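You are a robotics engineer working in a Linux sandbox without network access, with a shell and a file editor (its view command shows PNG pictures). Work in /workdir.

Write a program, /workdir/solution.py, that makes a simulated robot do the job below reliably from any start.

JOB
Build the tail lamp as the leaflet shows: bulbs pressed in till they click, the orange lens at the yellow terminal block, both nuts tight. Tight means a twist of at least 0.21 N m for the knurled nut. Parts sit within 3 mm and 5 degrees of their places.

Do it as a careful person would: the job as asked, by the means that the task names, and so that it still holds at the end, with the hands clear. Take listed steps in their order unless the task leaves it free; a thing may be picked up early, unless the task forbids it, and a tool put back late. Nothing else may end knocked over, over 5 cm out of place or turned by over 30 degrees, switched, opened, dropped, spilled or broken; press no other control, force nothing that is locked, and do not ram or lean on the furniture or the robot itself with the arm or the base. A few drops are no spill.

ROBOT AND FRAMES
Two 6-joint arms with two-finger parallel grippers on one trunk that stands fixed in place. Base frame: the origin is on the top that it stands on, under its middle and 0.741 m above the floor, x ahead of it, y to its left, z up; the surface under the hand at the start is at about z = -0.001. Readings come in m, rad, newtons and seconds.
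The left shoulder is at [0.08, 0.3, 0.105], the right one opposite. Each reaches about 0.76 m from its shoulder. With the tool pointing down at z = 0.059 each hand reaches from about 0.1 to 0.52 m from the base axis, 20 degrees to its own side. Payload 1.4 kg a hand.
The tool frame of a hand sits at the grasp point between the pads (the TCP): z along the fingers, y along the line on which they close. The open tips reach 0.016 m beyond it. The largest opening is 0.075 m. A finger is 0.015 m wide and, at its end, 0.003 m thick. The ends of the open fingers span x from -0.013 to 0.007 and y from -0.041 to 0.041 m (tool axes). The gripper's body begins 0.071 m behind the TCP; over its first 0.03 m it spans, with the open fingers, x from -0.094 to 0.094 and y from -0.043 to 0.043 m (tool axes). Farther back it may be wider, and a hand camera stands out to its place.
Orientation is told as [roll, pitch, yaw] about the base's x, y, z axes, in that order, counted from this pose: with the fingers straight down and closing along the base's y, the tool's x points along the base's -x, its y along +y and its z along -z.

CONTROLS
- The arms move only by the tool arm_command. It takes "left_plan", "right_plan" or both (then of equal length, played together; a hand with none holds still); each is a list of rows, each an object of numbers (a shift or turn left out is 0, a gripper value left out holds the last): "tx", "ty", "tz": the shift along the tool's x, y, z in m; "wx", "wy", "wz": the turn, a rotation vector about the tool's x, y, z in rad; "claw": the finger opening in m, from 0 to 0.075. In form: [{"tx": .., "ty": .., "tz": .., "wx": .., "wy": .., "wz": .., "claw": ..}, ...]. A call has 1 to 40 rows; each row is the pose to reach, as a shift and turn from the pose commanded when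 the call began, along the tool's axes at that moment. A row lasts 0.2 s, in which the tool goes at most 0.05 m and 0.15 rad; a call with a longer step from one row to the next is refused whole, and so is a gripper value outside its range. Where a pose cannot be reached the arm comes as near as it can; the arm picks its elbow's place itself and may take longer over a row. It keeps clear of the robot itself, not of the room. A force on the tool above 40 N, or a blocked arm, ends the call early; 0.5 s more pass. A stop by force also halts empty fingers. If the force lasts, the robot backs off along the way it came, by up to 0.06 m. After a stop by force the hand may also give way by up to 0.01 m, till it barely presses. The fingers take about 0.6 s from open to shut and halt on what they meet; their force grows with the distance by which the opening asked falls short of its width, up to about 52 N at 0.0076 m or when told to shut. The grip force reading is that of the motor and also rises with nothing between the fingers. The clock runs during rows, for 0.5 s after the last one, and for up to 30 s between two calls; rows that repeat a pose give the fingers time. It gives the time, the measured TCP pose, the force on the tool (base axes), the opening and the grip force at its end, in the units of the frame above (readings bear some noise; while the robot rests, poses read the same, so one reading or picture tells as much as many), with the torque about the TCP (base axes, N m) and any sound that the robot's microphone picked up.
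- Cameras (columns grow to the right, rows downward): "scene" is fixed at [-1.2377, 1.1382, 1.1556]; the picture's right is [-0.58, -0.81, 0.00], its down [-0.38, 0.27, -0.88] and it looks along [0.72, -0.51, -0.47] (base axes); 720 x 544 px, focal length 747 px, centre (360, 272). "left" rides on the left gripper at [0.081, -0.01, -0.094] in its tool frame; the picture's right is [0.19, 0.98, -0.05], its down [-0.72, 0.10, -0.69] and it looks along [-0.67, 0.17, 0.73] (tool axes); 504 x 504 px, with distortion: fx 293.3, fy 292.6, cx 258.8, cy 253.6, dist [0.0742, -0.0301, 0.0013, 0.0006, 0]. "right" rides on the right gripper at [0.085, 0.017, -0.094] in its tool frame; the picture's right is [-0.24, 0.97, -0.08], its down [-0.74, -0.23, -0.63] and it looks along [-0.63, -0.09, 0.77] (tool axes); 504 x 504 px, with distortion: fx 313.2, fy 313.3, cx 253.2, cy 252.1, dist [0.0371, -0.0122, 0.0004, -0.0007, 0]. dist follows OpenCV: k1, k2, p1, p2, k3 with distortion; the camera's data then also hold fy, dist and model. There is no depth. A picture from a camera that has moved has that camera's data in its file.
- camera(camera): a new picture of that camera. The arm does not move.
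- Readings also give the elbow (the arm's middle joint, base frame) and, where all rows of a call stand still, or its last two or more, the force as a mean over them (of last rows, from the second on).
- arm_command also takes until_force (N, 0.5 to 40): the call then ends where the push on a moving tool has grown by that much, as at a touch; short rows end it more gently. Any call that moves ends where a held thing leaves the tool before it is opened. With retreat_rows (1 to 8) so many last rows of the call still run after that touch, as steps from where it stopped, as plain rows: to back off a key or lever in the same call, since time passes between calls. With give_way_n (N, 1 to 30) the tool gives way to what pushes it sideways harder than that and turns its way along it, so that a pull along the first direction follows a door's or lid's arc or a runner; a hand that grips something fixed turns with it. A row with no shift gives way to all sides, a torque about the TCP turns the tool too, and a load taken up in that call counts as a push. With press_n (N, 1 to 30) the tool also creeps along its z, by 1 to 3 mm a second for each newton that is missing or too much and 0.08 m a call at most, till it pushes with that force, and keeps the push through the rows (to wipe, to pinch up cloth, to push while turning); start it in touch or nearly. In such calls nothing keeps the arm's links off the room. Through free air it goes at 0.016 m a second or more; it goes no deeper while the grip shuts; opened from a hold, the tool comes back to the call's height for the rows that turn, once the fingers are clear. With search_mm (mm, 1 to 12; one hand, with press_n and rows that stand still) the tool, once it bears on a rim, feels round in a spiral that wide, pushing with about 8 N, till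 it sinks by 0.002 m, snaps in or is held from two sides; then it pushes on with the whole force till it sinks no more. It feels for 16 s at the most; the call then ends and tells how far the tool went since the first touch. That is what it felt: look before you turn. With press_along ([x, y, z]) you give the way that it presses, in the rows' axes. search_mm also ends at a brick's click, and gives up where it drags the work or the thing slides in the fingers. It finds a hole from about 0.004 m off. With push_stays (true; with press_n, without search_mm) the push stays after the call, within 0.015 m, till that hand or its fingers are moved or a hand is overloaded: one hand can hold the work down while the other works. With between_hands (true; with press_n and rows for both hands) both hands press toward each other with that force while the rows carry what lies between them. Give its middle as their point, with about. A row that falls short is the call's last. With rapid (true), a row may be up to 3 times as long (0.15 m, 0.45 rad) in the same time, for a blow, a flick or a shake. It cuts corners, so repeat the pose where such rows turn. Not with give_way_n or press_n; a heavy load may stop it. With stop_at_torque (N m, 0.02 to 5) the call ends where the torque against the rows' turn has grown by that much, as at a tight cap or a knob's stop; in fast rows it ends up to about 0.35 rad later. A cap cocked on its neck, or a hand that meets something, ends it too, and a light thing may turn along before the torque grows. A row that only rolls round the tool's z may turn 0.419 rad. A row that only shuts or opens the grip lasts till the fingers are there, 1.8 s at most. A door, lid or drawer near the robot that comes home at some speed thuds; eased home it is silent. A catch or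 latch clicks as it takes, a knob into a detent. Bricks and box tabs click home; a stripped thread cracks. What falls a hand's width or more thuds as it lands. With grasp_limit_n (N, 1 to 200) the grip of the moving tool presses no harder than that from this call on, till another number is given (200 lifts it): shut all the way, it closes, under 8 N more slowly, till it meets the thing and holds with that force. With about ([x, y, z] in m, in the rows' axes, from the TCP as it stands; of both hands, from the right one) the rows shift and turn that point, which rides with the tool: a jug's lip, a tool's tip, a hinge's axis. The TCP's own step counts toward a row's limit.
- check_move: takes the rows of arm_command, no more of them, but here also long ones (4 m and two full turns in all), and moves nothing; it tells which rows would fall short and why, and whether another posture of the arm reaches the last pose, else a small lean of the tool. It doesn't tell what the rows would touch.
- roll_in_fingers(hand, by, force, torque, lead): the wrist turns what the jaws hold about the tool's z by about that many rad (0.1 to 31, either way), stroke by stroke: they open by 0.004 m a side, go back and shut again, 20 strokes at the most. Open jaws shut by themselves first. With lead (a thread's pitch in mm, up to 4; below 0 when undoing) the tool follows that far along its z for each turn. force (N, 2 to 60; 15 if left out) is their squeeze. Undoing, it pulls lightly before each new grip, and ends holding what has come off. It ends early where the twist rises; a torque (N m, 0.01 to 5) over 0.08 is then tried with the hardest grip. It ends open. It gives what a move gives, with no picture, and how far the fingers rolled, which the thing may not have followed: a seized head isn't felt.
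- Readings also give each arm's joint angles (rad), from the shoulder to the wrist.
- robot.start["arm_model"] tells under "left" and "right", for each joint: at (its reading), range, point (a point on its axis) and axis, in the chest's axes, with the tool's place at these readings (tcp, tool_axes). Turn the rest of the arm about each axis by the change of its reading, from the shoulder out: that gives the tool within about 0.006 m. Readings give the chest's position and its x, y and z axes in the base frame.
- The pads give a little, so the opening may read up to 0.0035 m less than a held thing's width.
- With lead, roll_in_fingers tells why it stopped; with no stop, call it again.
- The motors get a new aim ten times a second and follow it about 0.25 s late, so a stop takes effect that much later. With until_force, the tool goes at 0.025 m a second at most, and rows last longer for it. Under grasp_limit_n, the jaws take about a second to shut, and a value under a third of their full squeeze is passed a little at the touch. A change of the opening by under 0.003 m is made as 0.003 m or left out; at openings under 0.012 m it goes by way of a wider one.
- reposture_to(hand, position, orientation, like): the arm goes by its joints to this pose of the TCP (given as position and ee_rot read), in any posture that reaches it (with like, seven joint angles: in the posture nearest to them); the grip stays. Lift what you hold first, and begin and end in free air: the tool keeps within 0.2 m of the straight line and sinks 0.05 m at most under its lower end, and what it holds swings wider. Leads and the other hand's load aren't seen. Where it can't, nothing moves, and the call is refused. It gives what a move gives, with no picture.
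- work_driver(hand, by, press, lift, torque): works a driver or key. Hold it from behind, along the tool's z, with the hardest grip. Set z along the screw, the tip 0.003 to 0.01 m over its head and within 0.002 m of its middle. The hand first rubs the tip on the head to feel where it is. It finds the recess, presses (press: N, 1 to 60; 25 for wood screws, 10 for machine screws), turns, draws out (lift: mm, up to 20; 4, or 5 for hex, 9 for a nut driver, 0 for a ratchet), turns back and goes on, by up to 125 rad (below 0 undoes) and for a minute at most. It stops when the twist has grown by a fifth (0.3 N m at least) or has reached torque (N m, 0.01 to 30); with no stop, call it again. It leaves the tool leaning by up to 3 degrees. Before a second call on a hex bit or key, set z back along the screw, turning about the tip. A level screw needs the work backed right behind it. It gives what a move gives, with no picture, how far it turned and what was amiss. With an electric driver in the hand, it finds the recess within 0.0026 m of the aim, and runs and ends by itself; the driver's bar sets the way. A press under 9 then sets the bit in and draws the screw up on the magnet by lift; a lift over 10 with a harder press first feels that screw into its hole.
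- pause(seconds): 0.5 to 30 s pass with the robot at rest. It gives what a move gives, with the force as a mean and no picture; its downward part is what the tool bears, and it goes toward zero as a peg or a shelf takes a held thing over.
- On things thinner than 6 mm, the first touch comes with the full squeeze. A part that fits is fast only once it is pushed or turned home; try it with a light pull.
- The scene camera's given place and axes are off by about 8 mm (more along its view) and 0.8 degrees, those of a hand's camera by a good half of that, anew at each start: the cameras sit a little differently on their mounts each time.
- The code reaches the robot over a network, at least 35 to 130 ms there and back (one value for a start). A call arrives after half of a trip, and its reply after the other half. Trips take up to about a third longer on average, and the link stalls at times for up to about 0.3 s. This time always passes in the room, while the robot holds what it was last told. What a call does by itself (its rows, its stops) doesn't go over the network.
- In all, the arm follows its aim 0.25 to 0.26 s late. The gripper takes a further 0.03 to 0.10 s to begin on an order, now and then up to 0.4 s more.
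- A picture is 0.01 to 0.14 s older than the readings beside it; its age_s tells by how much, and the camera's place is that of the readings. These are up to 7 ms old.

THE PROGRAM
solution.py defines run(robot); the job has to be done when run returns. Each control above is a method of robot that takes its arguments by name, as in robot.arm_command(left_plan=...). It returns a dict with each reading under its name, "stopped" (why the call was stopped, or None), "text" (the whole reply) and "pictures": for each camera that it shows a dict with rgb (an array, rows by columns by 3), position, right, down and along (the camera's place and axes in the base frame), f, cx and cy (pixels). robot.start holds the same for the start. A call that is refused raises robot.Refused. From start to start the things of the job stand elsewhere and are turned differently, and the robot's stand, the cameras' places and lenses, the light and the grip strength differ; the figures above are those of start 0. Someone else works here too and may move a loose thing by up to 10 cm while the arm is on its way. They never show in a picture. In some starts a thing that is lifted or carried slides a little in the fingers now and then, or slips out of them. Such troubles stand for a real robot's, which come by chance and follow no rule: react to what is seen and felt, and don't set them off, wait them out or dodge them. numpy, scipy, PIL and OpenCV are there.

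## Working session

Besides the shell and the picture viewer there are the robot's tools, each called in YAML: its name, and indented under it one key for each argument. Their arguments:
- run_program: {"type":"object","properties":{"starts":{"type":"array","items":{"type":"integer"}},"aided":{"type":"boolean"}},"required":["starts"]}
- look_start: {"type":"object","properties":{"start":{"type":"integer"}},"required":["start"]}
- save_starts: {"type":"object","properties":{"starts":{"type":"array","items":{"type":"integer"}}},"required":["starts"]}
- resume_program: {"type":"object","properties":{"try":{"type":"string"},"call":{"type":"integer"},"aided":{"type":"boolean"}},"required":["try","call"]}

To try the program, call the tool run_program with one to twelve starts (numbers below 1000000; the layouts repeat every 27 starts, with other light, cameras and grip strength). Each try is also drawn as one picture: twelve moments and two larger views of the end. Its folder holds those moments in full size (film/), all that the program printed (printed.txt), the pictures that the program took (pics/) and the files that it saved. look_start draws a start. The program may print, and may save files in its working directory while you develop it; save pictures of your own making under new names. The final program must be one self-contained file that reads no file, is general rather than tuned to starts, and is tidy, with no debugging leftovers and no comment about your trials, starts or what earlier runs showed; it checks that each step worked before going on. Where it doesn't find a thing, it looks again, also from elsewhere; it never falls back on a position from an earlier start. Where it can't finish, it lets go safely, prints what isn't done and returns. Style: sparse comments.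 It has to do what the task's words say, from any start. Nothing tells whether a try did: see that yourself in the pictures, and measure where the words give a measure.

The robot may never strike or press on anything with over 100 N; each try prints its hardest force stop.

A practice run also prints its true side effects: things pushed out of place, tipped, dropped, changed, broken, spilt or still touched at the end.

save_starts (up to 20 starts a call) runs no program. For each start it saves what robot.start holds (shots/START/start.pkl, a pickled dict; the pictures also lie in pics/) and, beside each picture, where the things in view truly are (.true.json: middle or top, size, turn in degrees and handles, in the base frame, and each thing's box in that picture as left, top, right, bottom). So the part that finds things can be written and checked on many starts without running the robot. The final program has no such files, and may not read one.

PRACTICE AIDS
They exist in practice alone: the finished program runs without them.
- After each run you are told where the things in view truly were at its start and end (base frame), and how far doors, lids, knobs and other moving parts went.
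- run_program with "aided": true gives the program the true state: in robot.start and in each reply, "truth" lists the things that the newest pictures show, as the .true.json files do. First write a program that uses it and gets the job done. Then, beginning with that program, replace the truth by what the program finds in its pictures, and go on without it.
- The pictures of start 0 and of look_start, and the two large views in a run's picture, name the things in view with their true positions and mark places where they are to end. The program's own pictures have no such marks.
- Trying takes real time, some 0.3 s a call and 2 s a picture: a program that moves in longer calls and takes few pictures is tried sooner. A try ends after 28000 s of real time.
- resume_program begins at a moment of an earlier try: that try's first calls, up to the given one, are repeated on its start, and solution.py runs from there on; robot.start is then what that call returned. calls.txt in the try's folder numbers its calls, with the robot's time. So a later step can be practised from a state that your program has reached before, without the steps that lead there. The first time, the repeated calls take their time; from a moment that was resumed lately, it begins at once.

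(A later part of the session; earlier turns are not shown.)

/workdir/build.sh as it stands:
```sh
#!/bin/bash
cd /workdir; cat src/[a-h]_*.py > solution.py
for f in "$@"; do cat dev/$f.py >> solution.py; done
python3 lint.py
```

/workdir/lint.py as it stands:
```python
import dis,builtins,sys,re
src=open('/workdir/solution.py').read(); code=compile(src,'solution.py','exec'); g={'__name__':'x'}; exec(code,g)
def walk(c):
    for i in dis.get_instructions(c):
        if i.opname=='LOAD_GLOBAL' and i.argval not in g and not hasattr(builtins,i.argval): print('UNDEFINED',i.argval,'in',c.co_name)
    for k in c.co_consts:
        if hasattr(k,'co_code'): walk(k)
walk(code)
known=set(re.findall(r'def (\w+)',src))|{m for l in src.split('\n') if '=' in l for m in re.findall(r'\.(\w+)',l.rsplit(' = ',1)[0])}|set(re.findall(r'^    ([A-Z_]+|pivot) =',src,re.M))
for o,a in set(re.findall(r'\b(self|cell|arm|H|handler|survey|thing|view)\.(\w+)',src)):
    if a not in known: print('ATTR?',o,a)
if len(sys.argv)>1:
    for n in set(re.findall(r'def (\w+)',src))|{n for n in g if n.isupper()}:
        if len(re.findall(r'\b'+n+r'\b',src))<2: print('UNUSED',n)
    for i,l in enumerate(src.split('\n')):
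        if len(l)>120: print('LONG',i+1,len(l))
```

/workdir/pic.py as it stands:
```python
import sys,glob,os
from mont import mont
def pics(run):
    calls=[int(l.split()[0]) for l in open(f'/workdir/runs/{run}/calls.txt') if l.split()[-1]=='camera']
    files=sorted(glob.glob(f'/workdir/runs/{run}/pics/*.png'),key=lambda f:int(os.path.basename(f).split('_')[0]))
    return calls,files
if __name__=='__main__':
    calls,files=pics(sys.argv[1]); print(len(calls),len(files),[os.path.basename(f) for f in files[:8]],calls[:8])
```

run_program:
  starts: [280,286]
  aided: true

```text
start 280: the program ran to its end; ended at 523 s after 392 calls; force stops 0; side effects: none; picture: runs/072_start280/film.png
truly, at the start (base frame, m): lamp housing middle [0.236, 0.144, 0.026], turned -93.0 degrees; reflector plate middle [0.209, -0.296, 0.014], turned -93.0 degrees; cork gasket middle [0.284, -0.3, 0.015], turned 87.0 degrees; lamp bezel middle [0.371, -0.299, 0.013], turned 91.0 degrees; red lens middle [0.444, 0.265, 0.011], turned 5.0 degrees; white lens middle [0.361, 0.165, 0.014], turned 157.0 degrees; push-in bulb middle [0.326, 0.275, 0.01], turned 80.0 degrees; push-in bulb middle [0.451, 0.351, 0.003], turned 3.0 degrees; knurled nut middle [0.325, 0.377, 0.008], turned 63.0 degrees; knurled nut middle [0.388, 0.381, 0.008], turned -50.0 degrees; plate board middle [0.28, -0.299, 0.003], turned -93.0 degrees; lamp board middle [0.307, 0.205, 0.001], turned -93.0 degrees; tail lamp leaflet middle [0.584, -0.054, 0.126], turned -94.0 degrees
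truly, at the end (base frame, m): lamp housing middle [0.236, 0.144, 0.026], turned -93.0 degrees; reflector plate middle [0.244, 0.144, 0.025], turned -93.0 degrees; cork gasket middle [0.243, 0.144, 0.03], turned 87.0 degrees; lamp bezel middle [0.371, -0.299, 0.013], turned 91.0 degrees; orange lens middle [0.367, 0.056, 0.014], turned 74.0 degrees; red lens middle [0.444, 0.265, 0.011], turned 5.0 degrees; white lens middle [0.361, 0.165, 0.014], turned 157.0 degrees; push-in bulb middle [0.247, 0.195, 0.029], turned 47.0 degrees; push-in bulb middle [0.244, 0.143, 0.029], turned 79.0 degrees; push-in bulb middle [0.241, 0.092, 0.029], turned 1.0 degrees; knurled nut middle [0.325, 0.377, 0.008], turned 63.0 degrees; plate board middle [0.28, -0.299, 0.003], turned -93.0 degrees; lamp board middle [0.307, 0.205, 0.001], turned -93.0 degrees; tail lamp leaflet middle [0.584, -0.054, 0.126], turned -94.0 degrees

start 286: the program ran to its end; ended at 501 s after 367 calls; force stops 0; side effects: none; picture: runs/072_start286/film.png
truly, at the start (base frame, m): lamp housing middle [0.224, 0.198, 0.028], turned -84.0 degrees; reflector plate middle [0.262, -0.24, 0.016], turned -84.0 degrees; cork gasket middle [0.343, -0.23, 0.017], turned 95.0 degrees; lamp bezel middle [0.442, -0.222, 0.018], turned 87.0 degrees; orange lens middle [0.355, 0.306, 0.016], turned 138.0 degrees; red lens middle [0.337, 0.104, 0.016], turned 4.0 degrees; white lens middle [0.339, 0.228, 0.016], turned 34.0 degrees; push-in bulb middle [0.298, 0.413, 0.012], turned 55.0 degrees; plate board middle [0.341, -0.231, 0.005], turned -84.0 degrees; lamp board middle [0.285, 0.271, 0.003], turned -84.0 degrees; tail lamp leaflet middle [0.596, 0.092, 0.128], turned -85.0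 degrees
truly, at the end (base frame, m): lamp housing middle [0.224, 0.198, 0.028], turned -84.0 degrees; reflector plate middle [0.231, 0.199, 0.027], turned -84.0 degrees; cork gasket middle [0.232, 0.199, 0.032], turned 96.0 degrees; lamp bezel middle [0.442, -0.222, 0.018], turned 87.0 degrees; orange lens middle [0.355, 0.306, 0.016], turned 138.0 degrees; red lens middle [0.337, 0.104, 0.016], turned 4.0 degrees; white lens middle [0.339, 0.228, 0.016], turned 34.0 degrees; push-in bulb middle [0.225, 0.251, 0.031], turned 16.0 degrees; push-in bulb middle [0.237, 0.146, 0.031], turned 103.0 degrees; push-in bulb middle [0.231, 0.199, 0.031], turned 34.0 degrees; plate board middle [0.341, -0.231, 0.005], turned -84.0 degrees; lamp board middle [0.285, 0.271, 0.003], turned -84.0 degrees; tail lamp leaflet middle [0.596, 0.092, 0.128], turned -85.0 degrees
```

```bash
cd /workdir; ./build.sh; for s in 280 286; do grep "observe gasket\|observe refl\|PRINT\|VERIFY" runs/072_start$s/log.txt | cut -c1-265 | head -24; done
```

```text
137 observe reflector [  1.96   2.43 100.6 ] ax [-0.05  0.15] yaw 179.76 sup [  0.9  146.     0.86 121.     0.8   33.     0.76  75.  ] trim [-0.03 -0.28 -0.42 -1.21  1.65 -0.79] grip [ 1.18 -0.14 14.02] [-0.12 19.92  0.15] H [240.13 145.48]
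141 observe reflector [ 1.34  2.18 79.93] ax [ 0.01 -0.24] yaw 179.92 sup [  0.93 146.     0.74  98.     0.83  26.     0.91  39.  ] trim [ 0.05 -0.4  -0.04 -0.92  0.88 -0.63] grip [ 1.   -0.09 14.25] [ 0.19 19.86 -0.02] H [240.16 145.51]
146 observe reflector [ 0.06  1.28 43.69] ax [ 6.19 -0.  ] yaw 179.48 sup [  0.9  146.     0.83  62.     0.82  20.     0.37  17.  ] trim [ 0.11 -0.44 -0.34 -1.61  1.12 -0.64] grip [ 0.83 -0.22 14.15] [ 0.19 13.97  0.17] H [240.2  145.49]
150 observe reflector [-0.34  0.71 70.78] ax [0.34 0.3 ] yaw 179.84 sup [  0.94 146.     0.72  65.     0.76  20.     0.83  34.  ] trim [-0.24 -0.49 -0.23 -2.15  1.29 -0.1 ] grip [ 0.85 -0.19 14.11] [ 0.14 13.94  0.15] H [240.14 145.55]
155 observe reflector [-0.56 -0.32 37.96] ax [ 0.09 -0.04] yaw -179.67 sup [  0.92 138.     0.79  34.     0.75  30.     0.25  14.  ] trim [-0.41 -0.34 -0.48 -2.19  1.22  0.03] grip [ 0.75 -0.17 14.22] [ 0.22 14.01  0.11] H [240.28 145.51]
162 VERIFY reflector 0.87 [-0.33 -0.23 25.12] ax [-0.08 -0.22] yaw -179.95
203 VERIFY bulb 0.83 [-55.61  -0.74  13.8 ] ax [-0.13  1.6 ] yaw 45.03
267 VERIFY bulb 0.79 [ 0.25 -0.59 13.97] ax [-0.38  1.06] yaw 32.94
334 VERIFY bulb 0.84 [55.69 -0.   13.84] ax [0.04 0.01] yaw -16.87
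360 observe gasket [ 1.92  1.83 97.76] ax [-0.25  0.13] yaw 179.73 sup [  0.9  227.     0.93 241.     0.82  35.     0.44  64.  ] trim [-0.13 -0.49 -0.24 -1.94  1.02 -0.74] grip [-17.    -0.17  19.  ] [ 0.09 14.95  0.05] H [240.21 145.55]
364 observe gasket [ 0.58  2.52 80.12] ax [-0.14  0.02] yaw 179.79 sup [  0.91 228.     0.96 228.     0.83  24.     0.46  64.  ] trim [-0.17 -0.18 -0.   -0.77  0.71 -0.42] grip [-17.07  -0.24  19.11] [ 0.21 14.95  0.07] H [240.21 145.53]
369 observe gasket [ 1.1   2.28 55.99] ax [ 0.03 -0.49] yaw 179.70 sup [  0.87 228.     0.92 215.     0.73  26.     0.15  42.  ] trim [ 0.19 -0.26 -0.11 -0.15  0.49 -0.03] grip [-16.95  -0.23  19.39] [ 0.19 16.23  0.07] H [240.25 145.7 ]
373 observe gasket [ 0.45 -0.05 69.89] ax [-0.04  0.34] yaw 179.94 sup [  0.9  228.     0.96 221.     0.61  29.     0.35  58.  ] trim [ 0.07 -0.33 -0.11 -0.41  1.44  0.2 ] grip [-16.77  -0.18  19.18] [-0.05 16.27  0.12] H [240.23 145.68]
378 observe gasket [-0.33 -0.74 38.78] ax [ 0.1  -0.41] yaw -179.89 sup [  0.92 205.     0.94 192.     0.64  24.     0.24  46.  ] trim [-0.28 -0.29 -0.21 -0.32  3.1  -0.13] grip [-17.11  -0.29  19.53] [ 0.25 16.19  0.12] H [240.37 145.54]
385 VERIFY gasket 0.91 [-0.63 -0.31 29.08] ax [-0.05 -0.11] yaw 180.00
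392 PRINT The tail lamp is built.
144 observe reflector [ 0.34  1.99 99.39] ax [-0.08 -0.32] yaw 179.90 sup [  0.87 187.     0.74 118.     0.32   2.     0.56   5.  ] trim [ 0.16 -0.29 -0.61 -1.9   0.84 -1.08] grip [-36.27  -0.09  27.77] [ 0.19 20.03 -0.04] H [213.01 197.23]
148 observe reflector [ 0.64  1.41 77.82] ax [-0.15 -0.23] yaw 179.82 sup [  0.88 187.     0.66  92.     0.     0.     0.2    1.  ] trim [ 1.37 -0.32 -0.84 -1.32 -0.23 -2.98] grip [-36.24  -0.03  27.71] [ 0.21 20.07 -0.04] H [213.05 197.24]
153 observe reflector [ 0.41 -0.42 36.13] ax [-0.08  0.13] yaw 179.98 sup [  0.92 173.     0.66  70.     0.87  43.     0.4   11.  ] trim [ 0.63 -0.   -0.86 -0.4   1.2  -1.39] grip [-35.74   0.07  27.17] [ 0.08 20.13  0.  ] H [213.08 197.18]
160 VERIFY reflector 0.87 [-0.17 -0.03 24.96] ax [-0.03 -0.36] yaw 179.94
198 VERIFY bulb 0.82 [-56.32   0.82  13.61] ax [ 0.9  -0.64] yaw 93.22
258 VERIFY bulb 0.80 [ 0.28 -0.13 13.95] ax [-0.01  0.03] yaw 43.37
320 VERIFY bulb 0.84 [56.11 -0.   13.83] ax [0.29 0.1 ] yaw 64.11
344 observe gasket [ 1.84  0.42 98.17] ax [-0.66  0.02] yaw 179.90 sup [  0.91 249.     0.86 184.     0.66  28.     0.73  40.  ] trim [ 0.73 -0.08 -0.01 -0.01  0.32 -2.04] grip [-35.06   0.11  27.15] [ 0.37 19.93 -0.17] H [213.11 197.14]
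348 observe gasket [-0.04  0.26 77.67] ax [-0.26  0.2 ] yaw -179.94 sup [  0.91 249.     0.89 218.     0.34   4.     0.8   21.  ] trim [ 1.06  0.1  -0.4   0.15  0.88 -2.56] grip [-34.89   0.14  27.01] [ 0.33 19.88 -0.17] H [212.97 197.17]
353 observe gasket [ 0.8  -0.07 36.53] ax [ 0.09 -0.01] yaw 179.91 sup [  0.89 214.     0.88 202.     0.85  35.     0.6   26.  ] trim [-0.    0.51 -1.02 -0.49  2.3  -0.04] grip [-34.87   0.11  26.99] [ 0.29 19.87 -0.15] H [212.99 197.11]
360 VERIFY gasket 0.90 [-0.13  0.38 28.99] ax [0.   0.04] yaw 179.95
367 PRINT The tail lamp is built.
```

```bash
cd /workdir && cat src/[a-h]_*.py | cmp - solution.py && echo same && wc -l solution.py && diff -r src src_071 && echo srcsame
```

```text
same
2235 solution.py
srcsame
```

run_program:
  starts: [319,293,295,344]

```text
start 319: the program ran to its end; ended at 1329 s after 900 calls; force stops 0; side effects: none; picture: runs/073_start319/film.png
truly, at the start (base frame, m): lamp housing middle [0.234, 0.137, 0.035], turned -90.0 degrees; reflector plate middle [0.23, -0.296, 0.018], turned -90.0 degrees; cork gasket middle [0.313, -0.294, 0.019], turned 94.0 degrees; lamp bezel middle [0.397, -0.287, 0.017], turned 88.0 degrees; red lens middle [0.373, 0.028, 0.021], turned -168.0 degrees; white lens middle [0.374, 0.226, 0.021], turned -80.0 degrees; push-in bulb middle [0.253, 0.323, 0.025], turned -8.0 degrees; push-in bulb middle [0.311, 0.301, 0.025], turned 14.0 degrees; push-in bulb middle [0.396, 0.353, 0.016], turned -148.0 degrees; knurled nut middle [0.203, 0.392, 0.015], turned 33.0 degrees; knurled nut middle [0.378, 0.4, 0.015], turned -161.0 degrees; plate board middle [0.309, -0.296, 0.007], turned -90.0 degrees; lamp board middle [0.31, 0.209, 0.007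], turned -90.0 degrees; tail lamp leaflet middle [0.594, -0.017, 0.131], turned -89.0 degrees
truly, at the end (base frame, m): lamp housing middle [0.234, 0.137, 0.035], turned -90.0 degrees; reflector plate middle [0.243, 0.136, 0.033], turned -90.0 degrees; cork gasket middle [0.243, 0.136, 0.038], turned -90.0 degrees; lamp bezel middle [0.242, 0.136, 0.045], turned 90.0 degrees; red lens middle [0.243, 0.137, 0.05], turned 177.0 degrees; white lens middle [0.243, 0.078, 0.05], turned -132.0 degrees; knurled nut middle [0.242, 0.021, 0.058], turned -79.0 degrees; plate board middle [0.309, -0.296, 0.007], turned -90.0 degrees; lamp board middle [0.31, 0.209, 0.007], turned -90.0 degrees; tail lamp leaflet middle [0.594, -0.017, 0.131], turned -89.0 degrees
Setback at the nut: the nut is no longer where it was seen.
The tail lamp is built.

start 293: the program ran to its end; ended at 1227 s after 835 calls; force stops 0; side effects: none; picture: runs/073_start293/film.png
truly, at the start (base frame, m): lamp housing middle [0.254, 0.133, 0.032], turned -95.0 degrees; reflector plate middle [0.217, -0.298, 0.014], turned -95.0 degrees; cork gasket middle [0.294, -0.305, 0.015], turned 85.0 degrees; lamp bezel middle [0.375, -0.324, 0.013], turned 89.0 degrees; orange lens middle [0.329, 0.048, 0.018], turned 112.0 degrees; red lens middle [0.355, 0.195, 0.018], turned 132.0 degrees; white lens middle [0.456, 0.269, 0.018], turned 133.0 degrees; push-in bulb middle [0.29, 0.319, 0.022], turned -5.0 degrees; push-in bulb middle [0.347, 0.313, 0.022], turned 6.0 degrees; push-in bulb middle [0.443, 0.344, 0.014], turned -72.0 degrees; knurled nut middle [0.31, 0.408, 0.012], turned 109.0 degrees; knurled nut middle [0.394, 0.363, 0.012], turned 171.0 degrees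; lamp board middle [0.337, 0.199, 0.004], turned -95.0 degrees; plate board middle [0.291, -0.304, 0.004], turned -95.0 degrees; tail lamp leaflet middle [0.606, -0.048, 0.127], turned -97.0 degrees
truly, at the end (base frame, m): lamp housing middle [0.254, 0.133, 0.032], turned -95.0 degrees; reflector plate middle [0.262, 0.133, 0.03], turned -95.0 degrees; cork gasket middle [0.263, 0.132, 0.036], turned 85.0 degrees; lamp bezel middle [0.262, 0.132, 0.043], turned -95.0 degrees; orange lens middle [0.269, 0.19, 0.047], turned 111.0 degrees; red lens middle [0.263, 0.132, 0.047], turned 74.0 degrees; white lens middle [0.258, 0.074, 0.047], turned 64.0 degrees; knurled nut middle [0.273, 0.249, 0.055], turned -38.0 degrees; knurled nut middle [0.252, 0.015, 0.055], turned -69.0 degrees; plate board middle [0.291, -0.304, 0.004], turned -95.0 degrees; lamp board middle [0.337, 0.199, 0.004], turned -95.0 degrees; tail lamp leaflet middle [0.606, -0.048, 0.127], turned -97.0 degrees
Setback at the bulb: the bulb is no longer where it was seen.
The tail lamp is built.

start 295: the program ran to its end; ended at 1355 s after 797 calls; force stops 0; side effects: none; picture: runs/073_start295/film.png
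truly, at the start (base frame, m): lamp housing middle [0.245, 0.174, 0.034], turned -88.0 degrees; reflector plate middle [0.258, -0.26, 0.019], turned -88.0 degrees; cork gasket middle [0.336, -0.258, 0.02], turned -90.0 degrees; lamp bezel middle [0.415, -0.256, 0.018], turned 92.0 degrees; orange lens middle [0.343, 0.299, 0.021], turned -177.0 degrees; red lens middle [0.341, 0.05, 0.021], turned -130.0 degrees; white lens middle [0.365, 0.158, 0.021], turned 48.0 degrees; push-in bulb middle [0.313, 0.357, 0.025], turned -2.0 degrees; push-in bulb middle [0.426, 0.35, 0.017], turned -21.0 degrees; knurled nut middle [0.423, 0.438, 0.015], turned 19.0 degrees; plate board middle [0.331, -0.258, 0.008], turned -88.0 degrees; lamp board middle [0.317, 0.247, 0.007], turned -88.0 degrees; tail lamp leaflet middle [0.613, 0.035, 0.131], turned -88.0 degrees
truly, at the end (base frame, m): lamp housing middle [0.245, 0.174, 0.034], turned -88.0 degrees; reflector plate middle [0.254, 0.174, 0.033], turned -89.0 degrees; cork gasket middle [0.252, 0.174, 0.038], turned -88.0 degrees; lamp bezel middle [0.253, 0.175, 0.045], turned 91.0 degrees; orange lens middle [0.251, 0.231, 0.049], turned 162.0 degrees; red lens middle [0.253, 0.175, 0.049], turned -143.0 degrees; white lens middle [0.253, 0.118, 0.049], turned 11.0 degrees; knurled nut middle [0.25, 0.287, 0.057], turned 136.0 degrees; knurled nut middle [0.256, 0.062, 0.057], turned -19.0 degrees; plate board middle [0.331, -0.258, 0.008], turned -88.0 degrees; lamp board middle [0.317, 0.247, 0.007], turned -88.0 degrees; tail lamp leaflet middle [0.613, 0.035, 0.131], turned -88.0 degrees
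The tail lamp is built.

start 344: the program ran to its end; ended at 1246 s after 828 calls; force stops 0; side effects: none; picture: runs/073_start344/film.png
truly, at the start (base frame, m): lamp housing middle [0.242, 0.134, 0.037], turned -96.0 degrees; reflector plate middle [0.199, -0.296, 0.019], turned -96.0 degrees; cork gasket middle [0.281, -0.304, 0.02], turned 84.0 degrees; lamp bezel middle [0.363, -0.312, 0.018], turned 84.0 degrees; orange lens middle [0.342, -0.002, 0.022], turned 134.0 degrees; red lens middle [0.387, 0.115, 0.022], turned -165.0 degrees; white lens middle [0.379, 0.242, 0.022], turned -64.0 degrees; push-in bulb middle [0.313, 0.315, 0.027], turned 104.0 degrees; push-in bulb middle [0.437, 0.342, 0.018], turned -97.0 degrees; knurled nut middle [0.293, 0.356, 0.016], turned -95.0 degrees; knurled nut middle [0.356, 0.38, 0.016], turned 112.0 degrees; lamp board middle [0.325, 0.199, 0.008], turned -96.0 degrees; plate board middle [0.276, -0.303, 0.008], turned -96.0 degrees; tail lamp leaflet middle [0.596, 0.011, 0.132], turned -93.0 degrees
truly, at the end (base frame, m): lamp housing middle [0.242, 0.134, 0.037], turned -96.0 degrees; reflector plate middle [0.25, 0.133, 0.035], turned -96.0 degrees; cork gasket middle [0.251, 0.132, 0.04], turned 84.0 degrees; lamp bezel middle [0.25, 0.132, 0.047], turned 84.0 degrees; orange lens middle [0.257, 0.191, 0.052], turned 143.0 degrees; red lens middle [0.251, 0.132, 0.052], turned 147.0 degrees; white lens middle [0.245, 0.073, 0.052], turned -143.0 degrees; knurled nut middle [0.238, 0.016, 0.06], turned -166.0 degrees; plate board middle [0.276, -0.303, 0.008], turned -96.0 degrees; lamp board middle [0.325, 0.199, 0.008], turned -96.0 degrees; tail lamp leaflet middle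 [0.596, 0.011, 0.132], turned -93.0 degrees
The tail lamp is built.
```

```bash
cd /workdir && cat src/[a-h]_*.py | cmp - solution.py && echo same && cat last.py && OMP_NUM_THREADS=1 python3 last.py 073 && ls -la v/last.jpg && ls -d runs/073*
```

```text
same
import sys, glob, re, cv2, numpy as np
from pic import pics
tiles = []
for d in sorted(glob.glob(f'runs/{sys.argv[1]}_start*')):
    calls, files = pics(d.split('/')[1]); at = dict(zip(calls, files[3:]))
    S = ''.join({'arm_command': 'A', 'check_move': 'c', 'pause': '.', 'camera': 'P'}[l.split()[3]] for l in open(d + '/calls.txt') if l[0].isdigit())
    ends = [m.end() for m in re.finditer(r'A{25,}[Ac.]*PP', S)][-2:]
    for n in ends:
        im = cv2.resize(cv2.imread(at[n - 1]), (400, 400), interpolation=cv2.INTER_AREA)
        cv2.putText(im, f"{d.split('start')[1]} call {n - 1}", (4, 18), 0, 0.6, (0, 255, 255), 2); tiles.append(im)
tiles += [tiles[0] * 0] * (-len(tiles) % 4)
cv2.imwrite('v/last.jpg', np.vstack([np.hstack(tiles[i:i + 4]) for i in range(0, len(tiles), 4)]))
-rw-r--r-- 1 agent agent 391198 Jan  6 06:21 v/last.jpg
runs/073_start293
runs/073_start295
runs/073_start319
runs/073_start344
```

View /workdir/v/last.jpg

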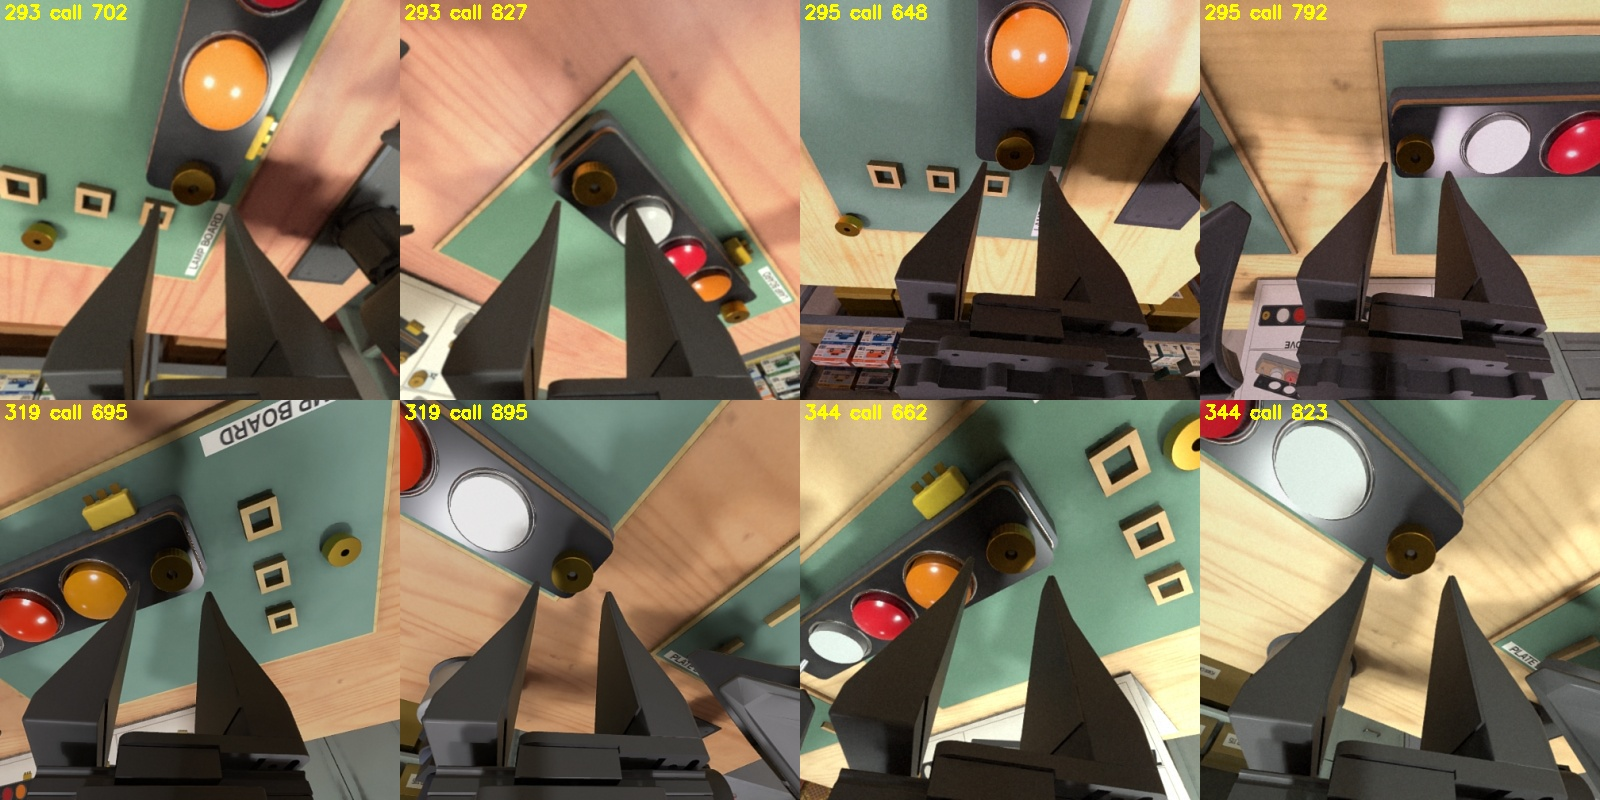

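View /workdir/runs/073_start319/film.png

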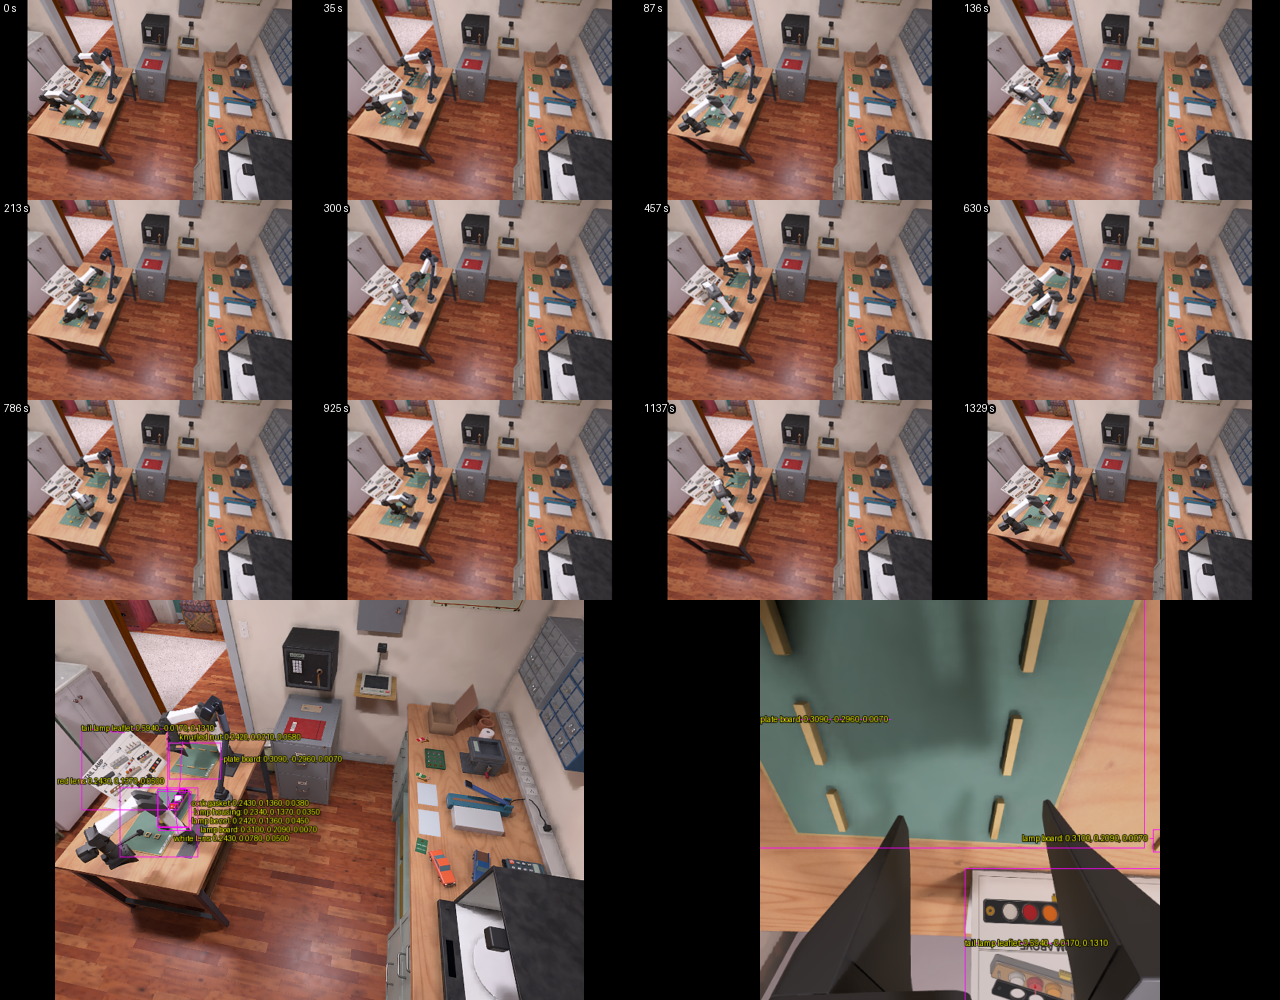

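View /workdir/runs/073_start344/film.png

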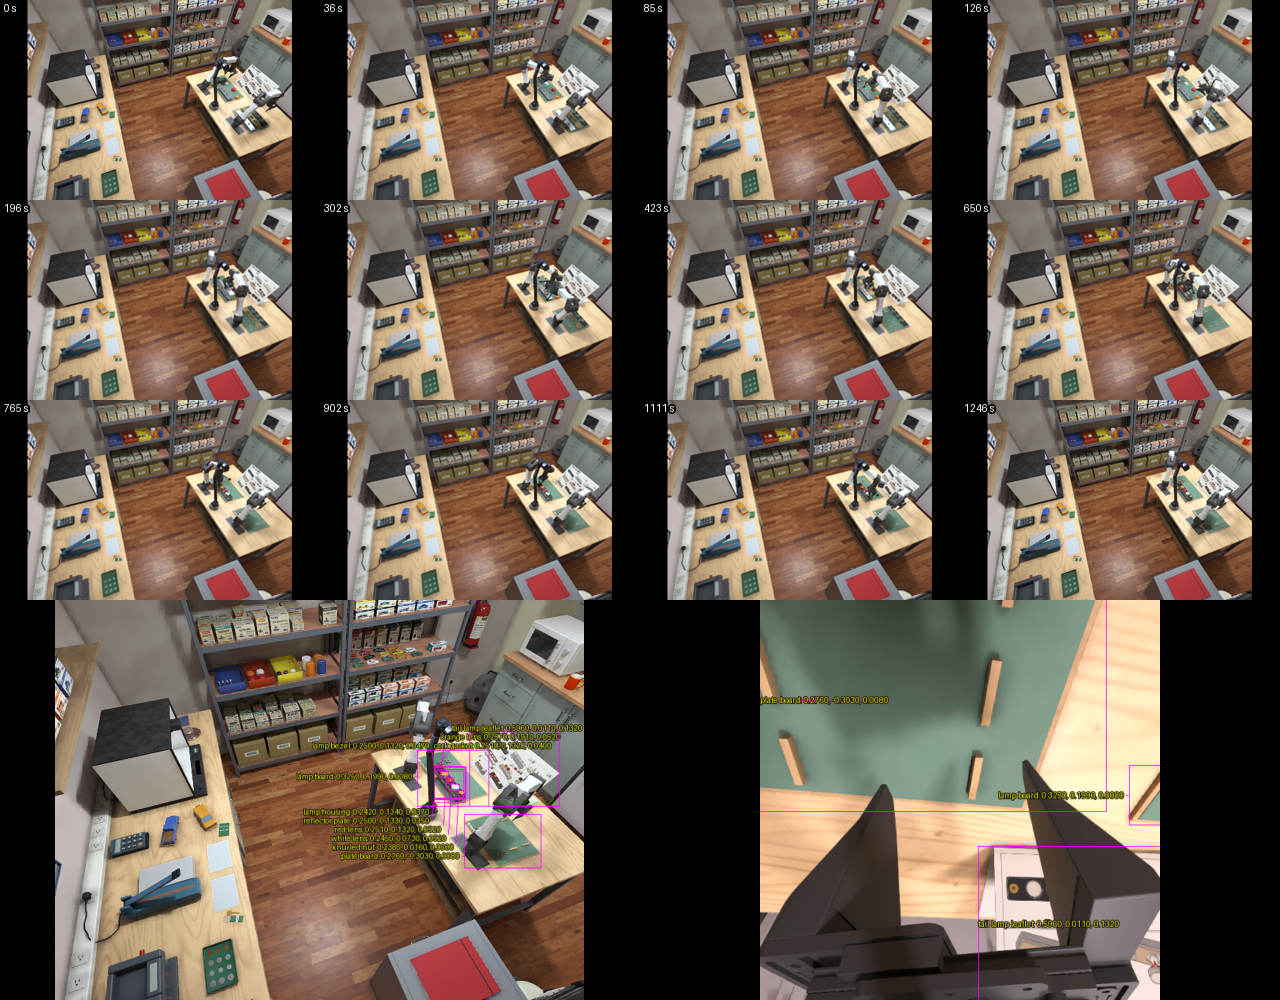

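```bash
cd /workdir && python3 lint.py x; echo ----; grep -n -E "open\(|imwrite|pickle|truth|np\.load|np\.save" solution.py; echo ----; grep -n -E "^import|^from" solution.py; ls runs/073_start319; head -5 runs/073_start319/calls.txt | cut -c1-250; for d in runs/071_* runs/073_*; do echo "== $d: clicks $(grep -c -i click $d/calls.txt) thuds $(grep -c -i thud $d/calls.txt)"; cat $d/printed.txt; done
```

```text
----
----
6:import itertools
7:from contextlib import suppress
9:import cv2
10:import numpy as np
11:from numpy.linalg import inv, norm
12:from scipy.linalg import block_diag
13:from scipy.optimize import least_squares
14:from scipy.spatial.transform import Rotation
calls.txt
film
film.png
pics
printed.txt
solution.py
1 0.1 s check_move
2 4.9 s arm_command
3 5.9 s pause
4 6.0 s camera
5 6.9 s check_move
== runs/071_start274: clicks 0 thuds 0
Setback at the gasket: the gasket has slipped.
The tail lamp is built.
== runs/071_start276: clicks 0 thuds 0
The tail lamp is built.
== runs/071_start279: clicks 0 thuds 0
Setback at the orange lens: the orange lens is no longer where it was seen.
The tail lamp is built.
== runs/071_start282: clicks 0 thuds 0
Setback at the gasket: the right arm was stopped on its way (stopped in row 7 (right hand): the held thing left the tool; the commanded pose is now the measured one).
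Setback at the nut: the nut is no longer where it was seen.
The tail lamp is built.
== runs/071_start284: clicks 0 thuds 0
Setback at the bulb: the bulb is no longer where it was seen.
Setback at the bezel: the white lens is no longer in its seat.
The tail lamp is built.
== runs/071_start286: clicks 0 thuds 0
Setback at the gasket: the gasket does not go in.
Setback at the gasket: the gasket does not go in.
The tail lamp is built.
== runs/071_start288: clicks 0 thuds 0
The tail lamp is built.
== runs/071_start289: clicks 0 thuds 0
The tail lamp is built.
== runs/073_start293: clicks 0 thuds 0
Setback at the bulb: the bulb is no longer where it was seen.
The tail lamp is built.
== runs/073_start295: clicks 0 thuds 0
The tail lamp is built.
== runs/073_start319: clicks 0 thuds 0
Setback at the nut: the nut is no longer where it was seen.
The tail lamp is built.
== runs/073_start344: clicks 0 thuds 0
The tail lamp is built.
```

```bash
cd /workdir && grep -n -i -E "tight|twist" solution.py | head -40; echo; sed -n "$(grep -n 'def tighten\|def screw\|def run_down' solution.py | head -1 | cut -d: -f1),+110p" solution.py
```

```text
80:def twist(x, pivot):
86:def twist_of(T, pivot):
96:    x = twist_of(B @ inv(A), A[:3, 3])
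98:    return twist(np.outer(np.arange(1, n + 1) / n, x), A[:3, 3]) @ A
420:            T = T @ twist(np.r_[0, 0, 0, axis * (angle - model['at'][j])], point)
889:                body.T = twist(step[slot], body.pivot) @ body.T
932:    places = views[0].project(put(twist(x, pivot), marks)).reshape(draws, -1)
934:    for best in x[peaks(places, rate(twist(x, pivot), outlines, 4), 16, count)]:
937:            best = near[rate(twist(near, pivot), outlines, blur).argmax()]
938:        found.append(twist(best, pivot))
1340:        J = twist_of(self.cell.housing.T @ poses @ inv(view.T), view.eye).T / 1e-5
1358:        housing = twist(np.r_[x[:3], 0, 0, x[3]], self.origin[:3, 3]) @ self.origin
1363:        return twist(errors[0], arm.base), errors[1], twist(errors[2], mount[:3, 3]) @ mount
1696:            cost += 6 * np.exp(-norm(twist_of(tools @ inv(failed), failed[:3, 3]) / np.repeat([0.03, 0.4], 3), axis=1))
1907:TIGHT = 0.21 + 0.1  # N m, with a margin for the noise in the wrist's reading
1917:        self.attempts, self.felt_home, self.idle_twists = 0, False, [0.1, 0.1]
2034:        tool = shifted(twist(lead, T[:3, 3]) @ T @ inv(self.arm.grip), -beyond * Z)
2058:                miss = twist_of(thing.T @ inv(self.cell.housing.T @ self.seat(thing, rim)), thing.T[:3, 3])
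2135:        raise Lost(nut, 'does not get tight')
2138:        """Turns with a light grip or, near the seat, firmly and step by step; tells whether the nut is tight."""
2139:        arm, idle, twists = self.arm, np.median(self.idle_twists), [0]
2140:        near = near or self.idle_twists[-1] > idle + 0.08
2145:            (twists if near else self.idle_twists).append(arm.moment[2])
2146:            if np.mean(twists[-2:]) > idle + TIGHT:

    def screw_on(self):
        cell, arm, nut = self.cell, self.arm, self.thing
        self.hands.release(arm)
        cell.park(arm.other)
        start = np.mean(self.place_of(nut)[1:])
        nut.T = cell.housing.T @ self.seat(height=start)
        arc, gap = self.arc(), arm.gap
        advance = PITCH * (len(arc) - 1) * TURN_STEP / (2 * np.pi)
        cell.travel(arm, arm.joints_for(shifted(nut.T @ arc[0], 0.025 * Z)))
        cell.anchor([cell.photo(arm)])
        for height in np.arange(start, SEAT['nut'] - 5, -advance):
            nut.T = cell.housing.T @ self.seat(height=max(height, SEAT['nut']))
            tools = nut.T @ arc
            arm.glide(tools[0], 0.03)
            arm.settle(tools[0], [PAD], ROUGH, 3)
            stroke = arm.joints_for(tools)
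            self.felt_home = self.turn_nut(stroke[1:], height - advance < SEAT['nut'] + 0.3)
            if self.felt_home:
                self.hands.let_go(arm, gap)
                return self.watch(0.18, [])
            arm.fingers(gap)
            arm.trace(stroke[-2::-1])
        raise Lost(nut, 'does not get tight')

    def turn_nut(self, stroke, near):
        """Turns with a light grip or, near the seat, firmly and step by step; tells whether the nut is tight."""
        arm, idle, twists = self.arm, np.median(self.idle_twists), [0]
        near = near or self.idle_twists[-1] > idle + 0.08
        arm.fingers(0, 200 if near else 18)
        for part in stroke[:, None] if near else [stroke]:
            if abs(arm.gap + 0.0015 - WIDTH['nut'] * self.cell.k) > 0.003 or not arm.trace(part, free=False):
                raise Lost(self.thing, 'has slipped from the fingers')
            (twists if near else self.idle_twists).append(arm.moment[2])
            if np.mean(twists[-2:]) > idle + TIGHT:
                return True
        return False

    def verify(self):
        """Checks with both cameras that the part is in its seat; from then on it counts as part of the lamp."""
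        cell, thing = self.cell, self.thing
        views = [cell.photo(arm) for arm in cell.arms]
        thing.seat = self.seat(thing)
        thing.ride(cell.housing)
        cell.anchor(views)
        share = track(thing, views, cell.things, spread(0.0002, 0.002, 0.015, 0.003), draws=400, count=2)
        enough, leeway = (0.35, 4.5) if self.felt_home else (0.45, 1.8)
        if share < enough or not self.is_seated(thing, leeway):
            raise Lost(thing, 'does not sit in its place')


# ---------------------------------------------------------------- the job

class Job:
    STEPS = ([('reflector', 0)] + [('bulb', x) for x in SOCKETS] + [('gasket', 0)] + list(zip(LENSES, SOCKETS))
             + [('bezel', 0)] + [('nut', x) for x in STUDS])
    ATTEMPTS = 12

    def __init__(self, robot):
        self.cell = Cell(robot)
        self.hands = Hands(self.cell)
        self.fittings = [Fitting(self.cell, *step) for step in self.STEPS]

    @property
    def undone(self):
        return [fitting for fitting in self.fittings if fitting.thing not in self.cell.lamp]

    def prepare(self):
        calibration = Calibration(self.cell)
        calibration.run()
        Survey(self.cell).run([view for view, *_ in calibration.sightings])

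    def work(self):
        troubled = False
        while self.undone:
            fitting = self.undone[0]
            fitting.attempts += 1
            if fitting.attempts > self.ATTEMPTS:
                raise Setback('too many attempts failed')
            try:
                if troubled:
                    self.recover()
                fitting.attempt()
                troubled = False
            except (Setback, self.cell.robot.Refused) as setback:
                print(f'Setback at the {fitting.name}: {setback}.')
                self.cell.forget(getattr(setback, 'thing', None))
                troubled = True

    def recover(self):
        """Gets both hands empty and up in free air; what they held has to be found again."""
        cell = self.cell
        for arm in cell.arms:
            thing = arm.held
            if self.hands.holds(arm):
                arm.relax()
                if cell.clearance(arm, arm.q[None], arm.gap, floor=cell.table)[0] < 0.005:
                    self.hands.lift(arm)
                cell.park(arm.other)
                self.hands.set_down(arm)
            elif arm.tool[2, 3] < cell.floor + 0.05:
                self.hands.let_go(arm, arm.gap + 0.008)
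            arm.held = None
            cell.forget(thing)

    def withdraw(self):
        for arm in self.cell.arms[::-1] * 2:
            try:
                self.recover()
                self.cell.park(arm)
            except (Setback, self.cell.robot.Refused) as reason:
                print(f'While withdrawing: {reason}.')
```

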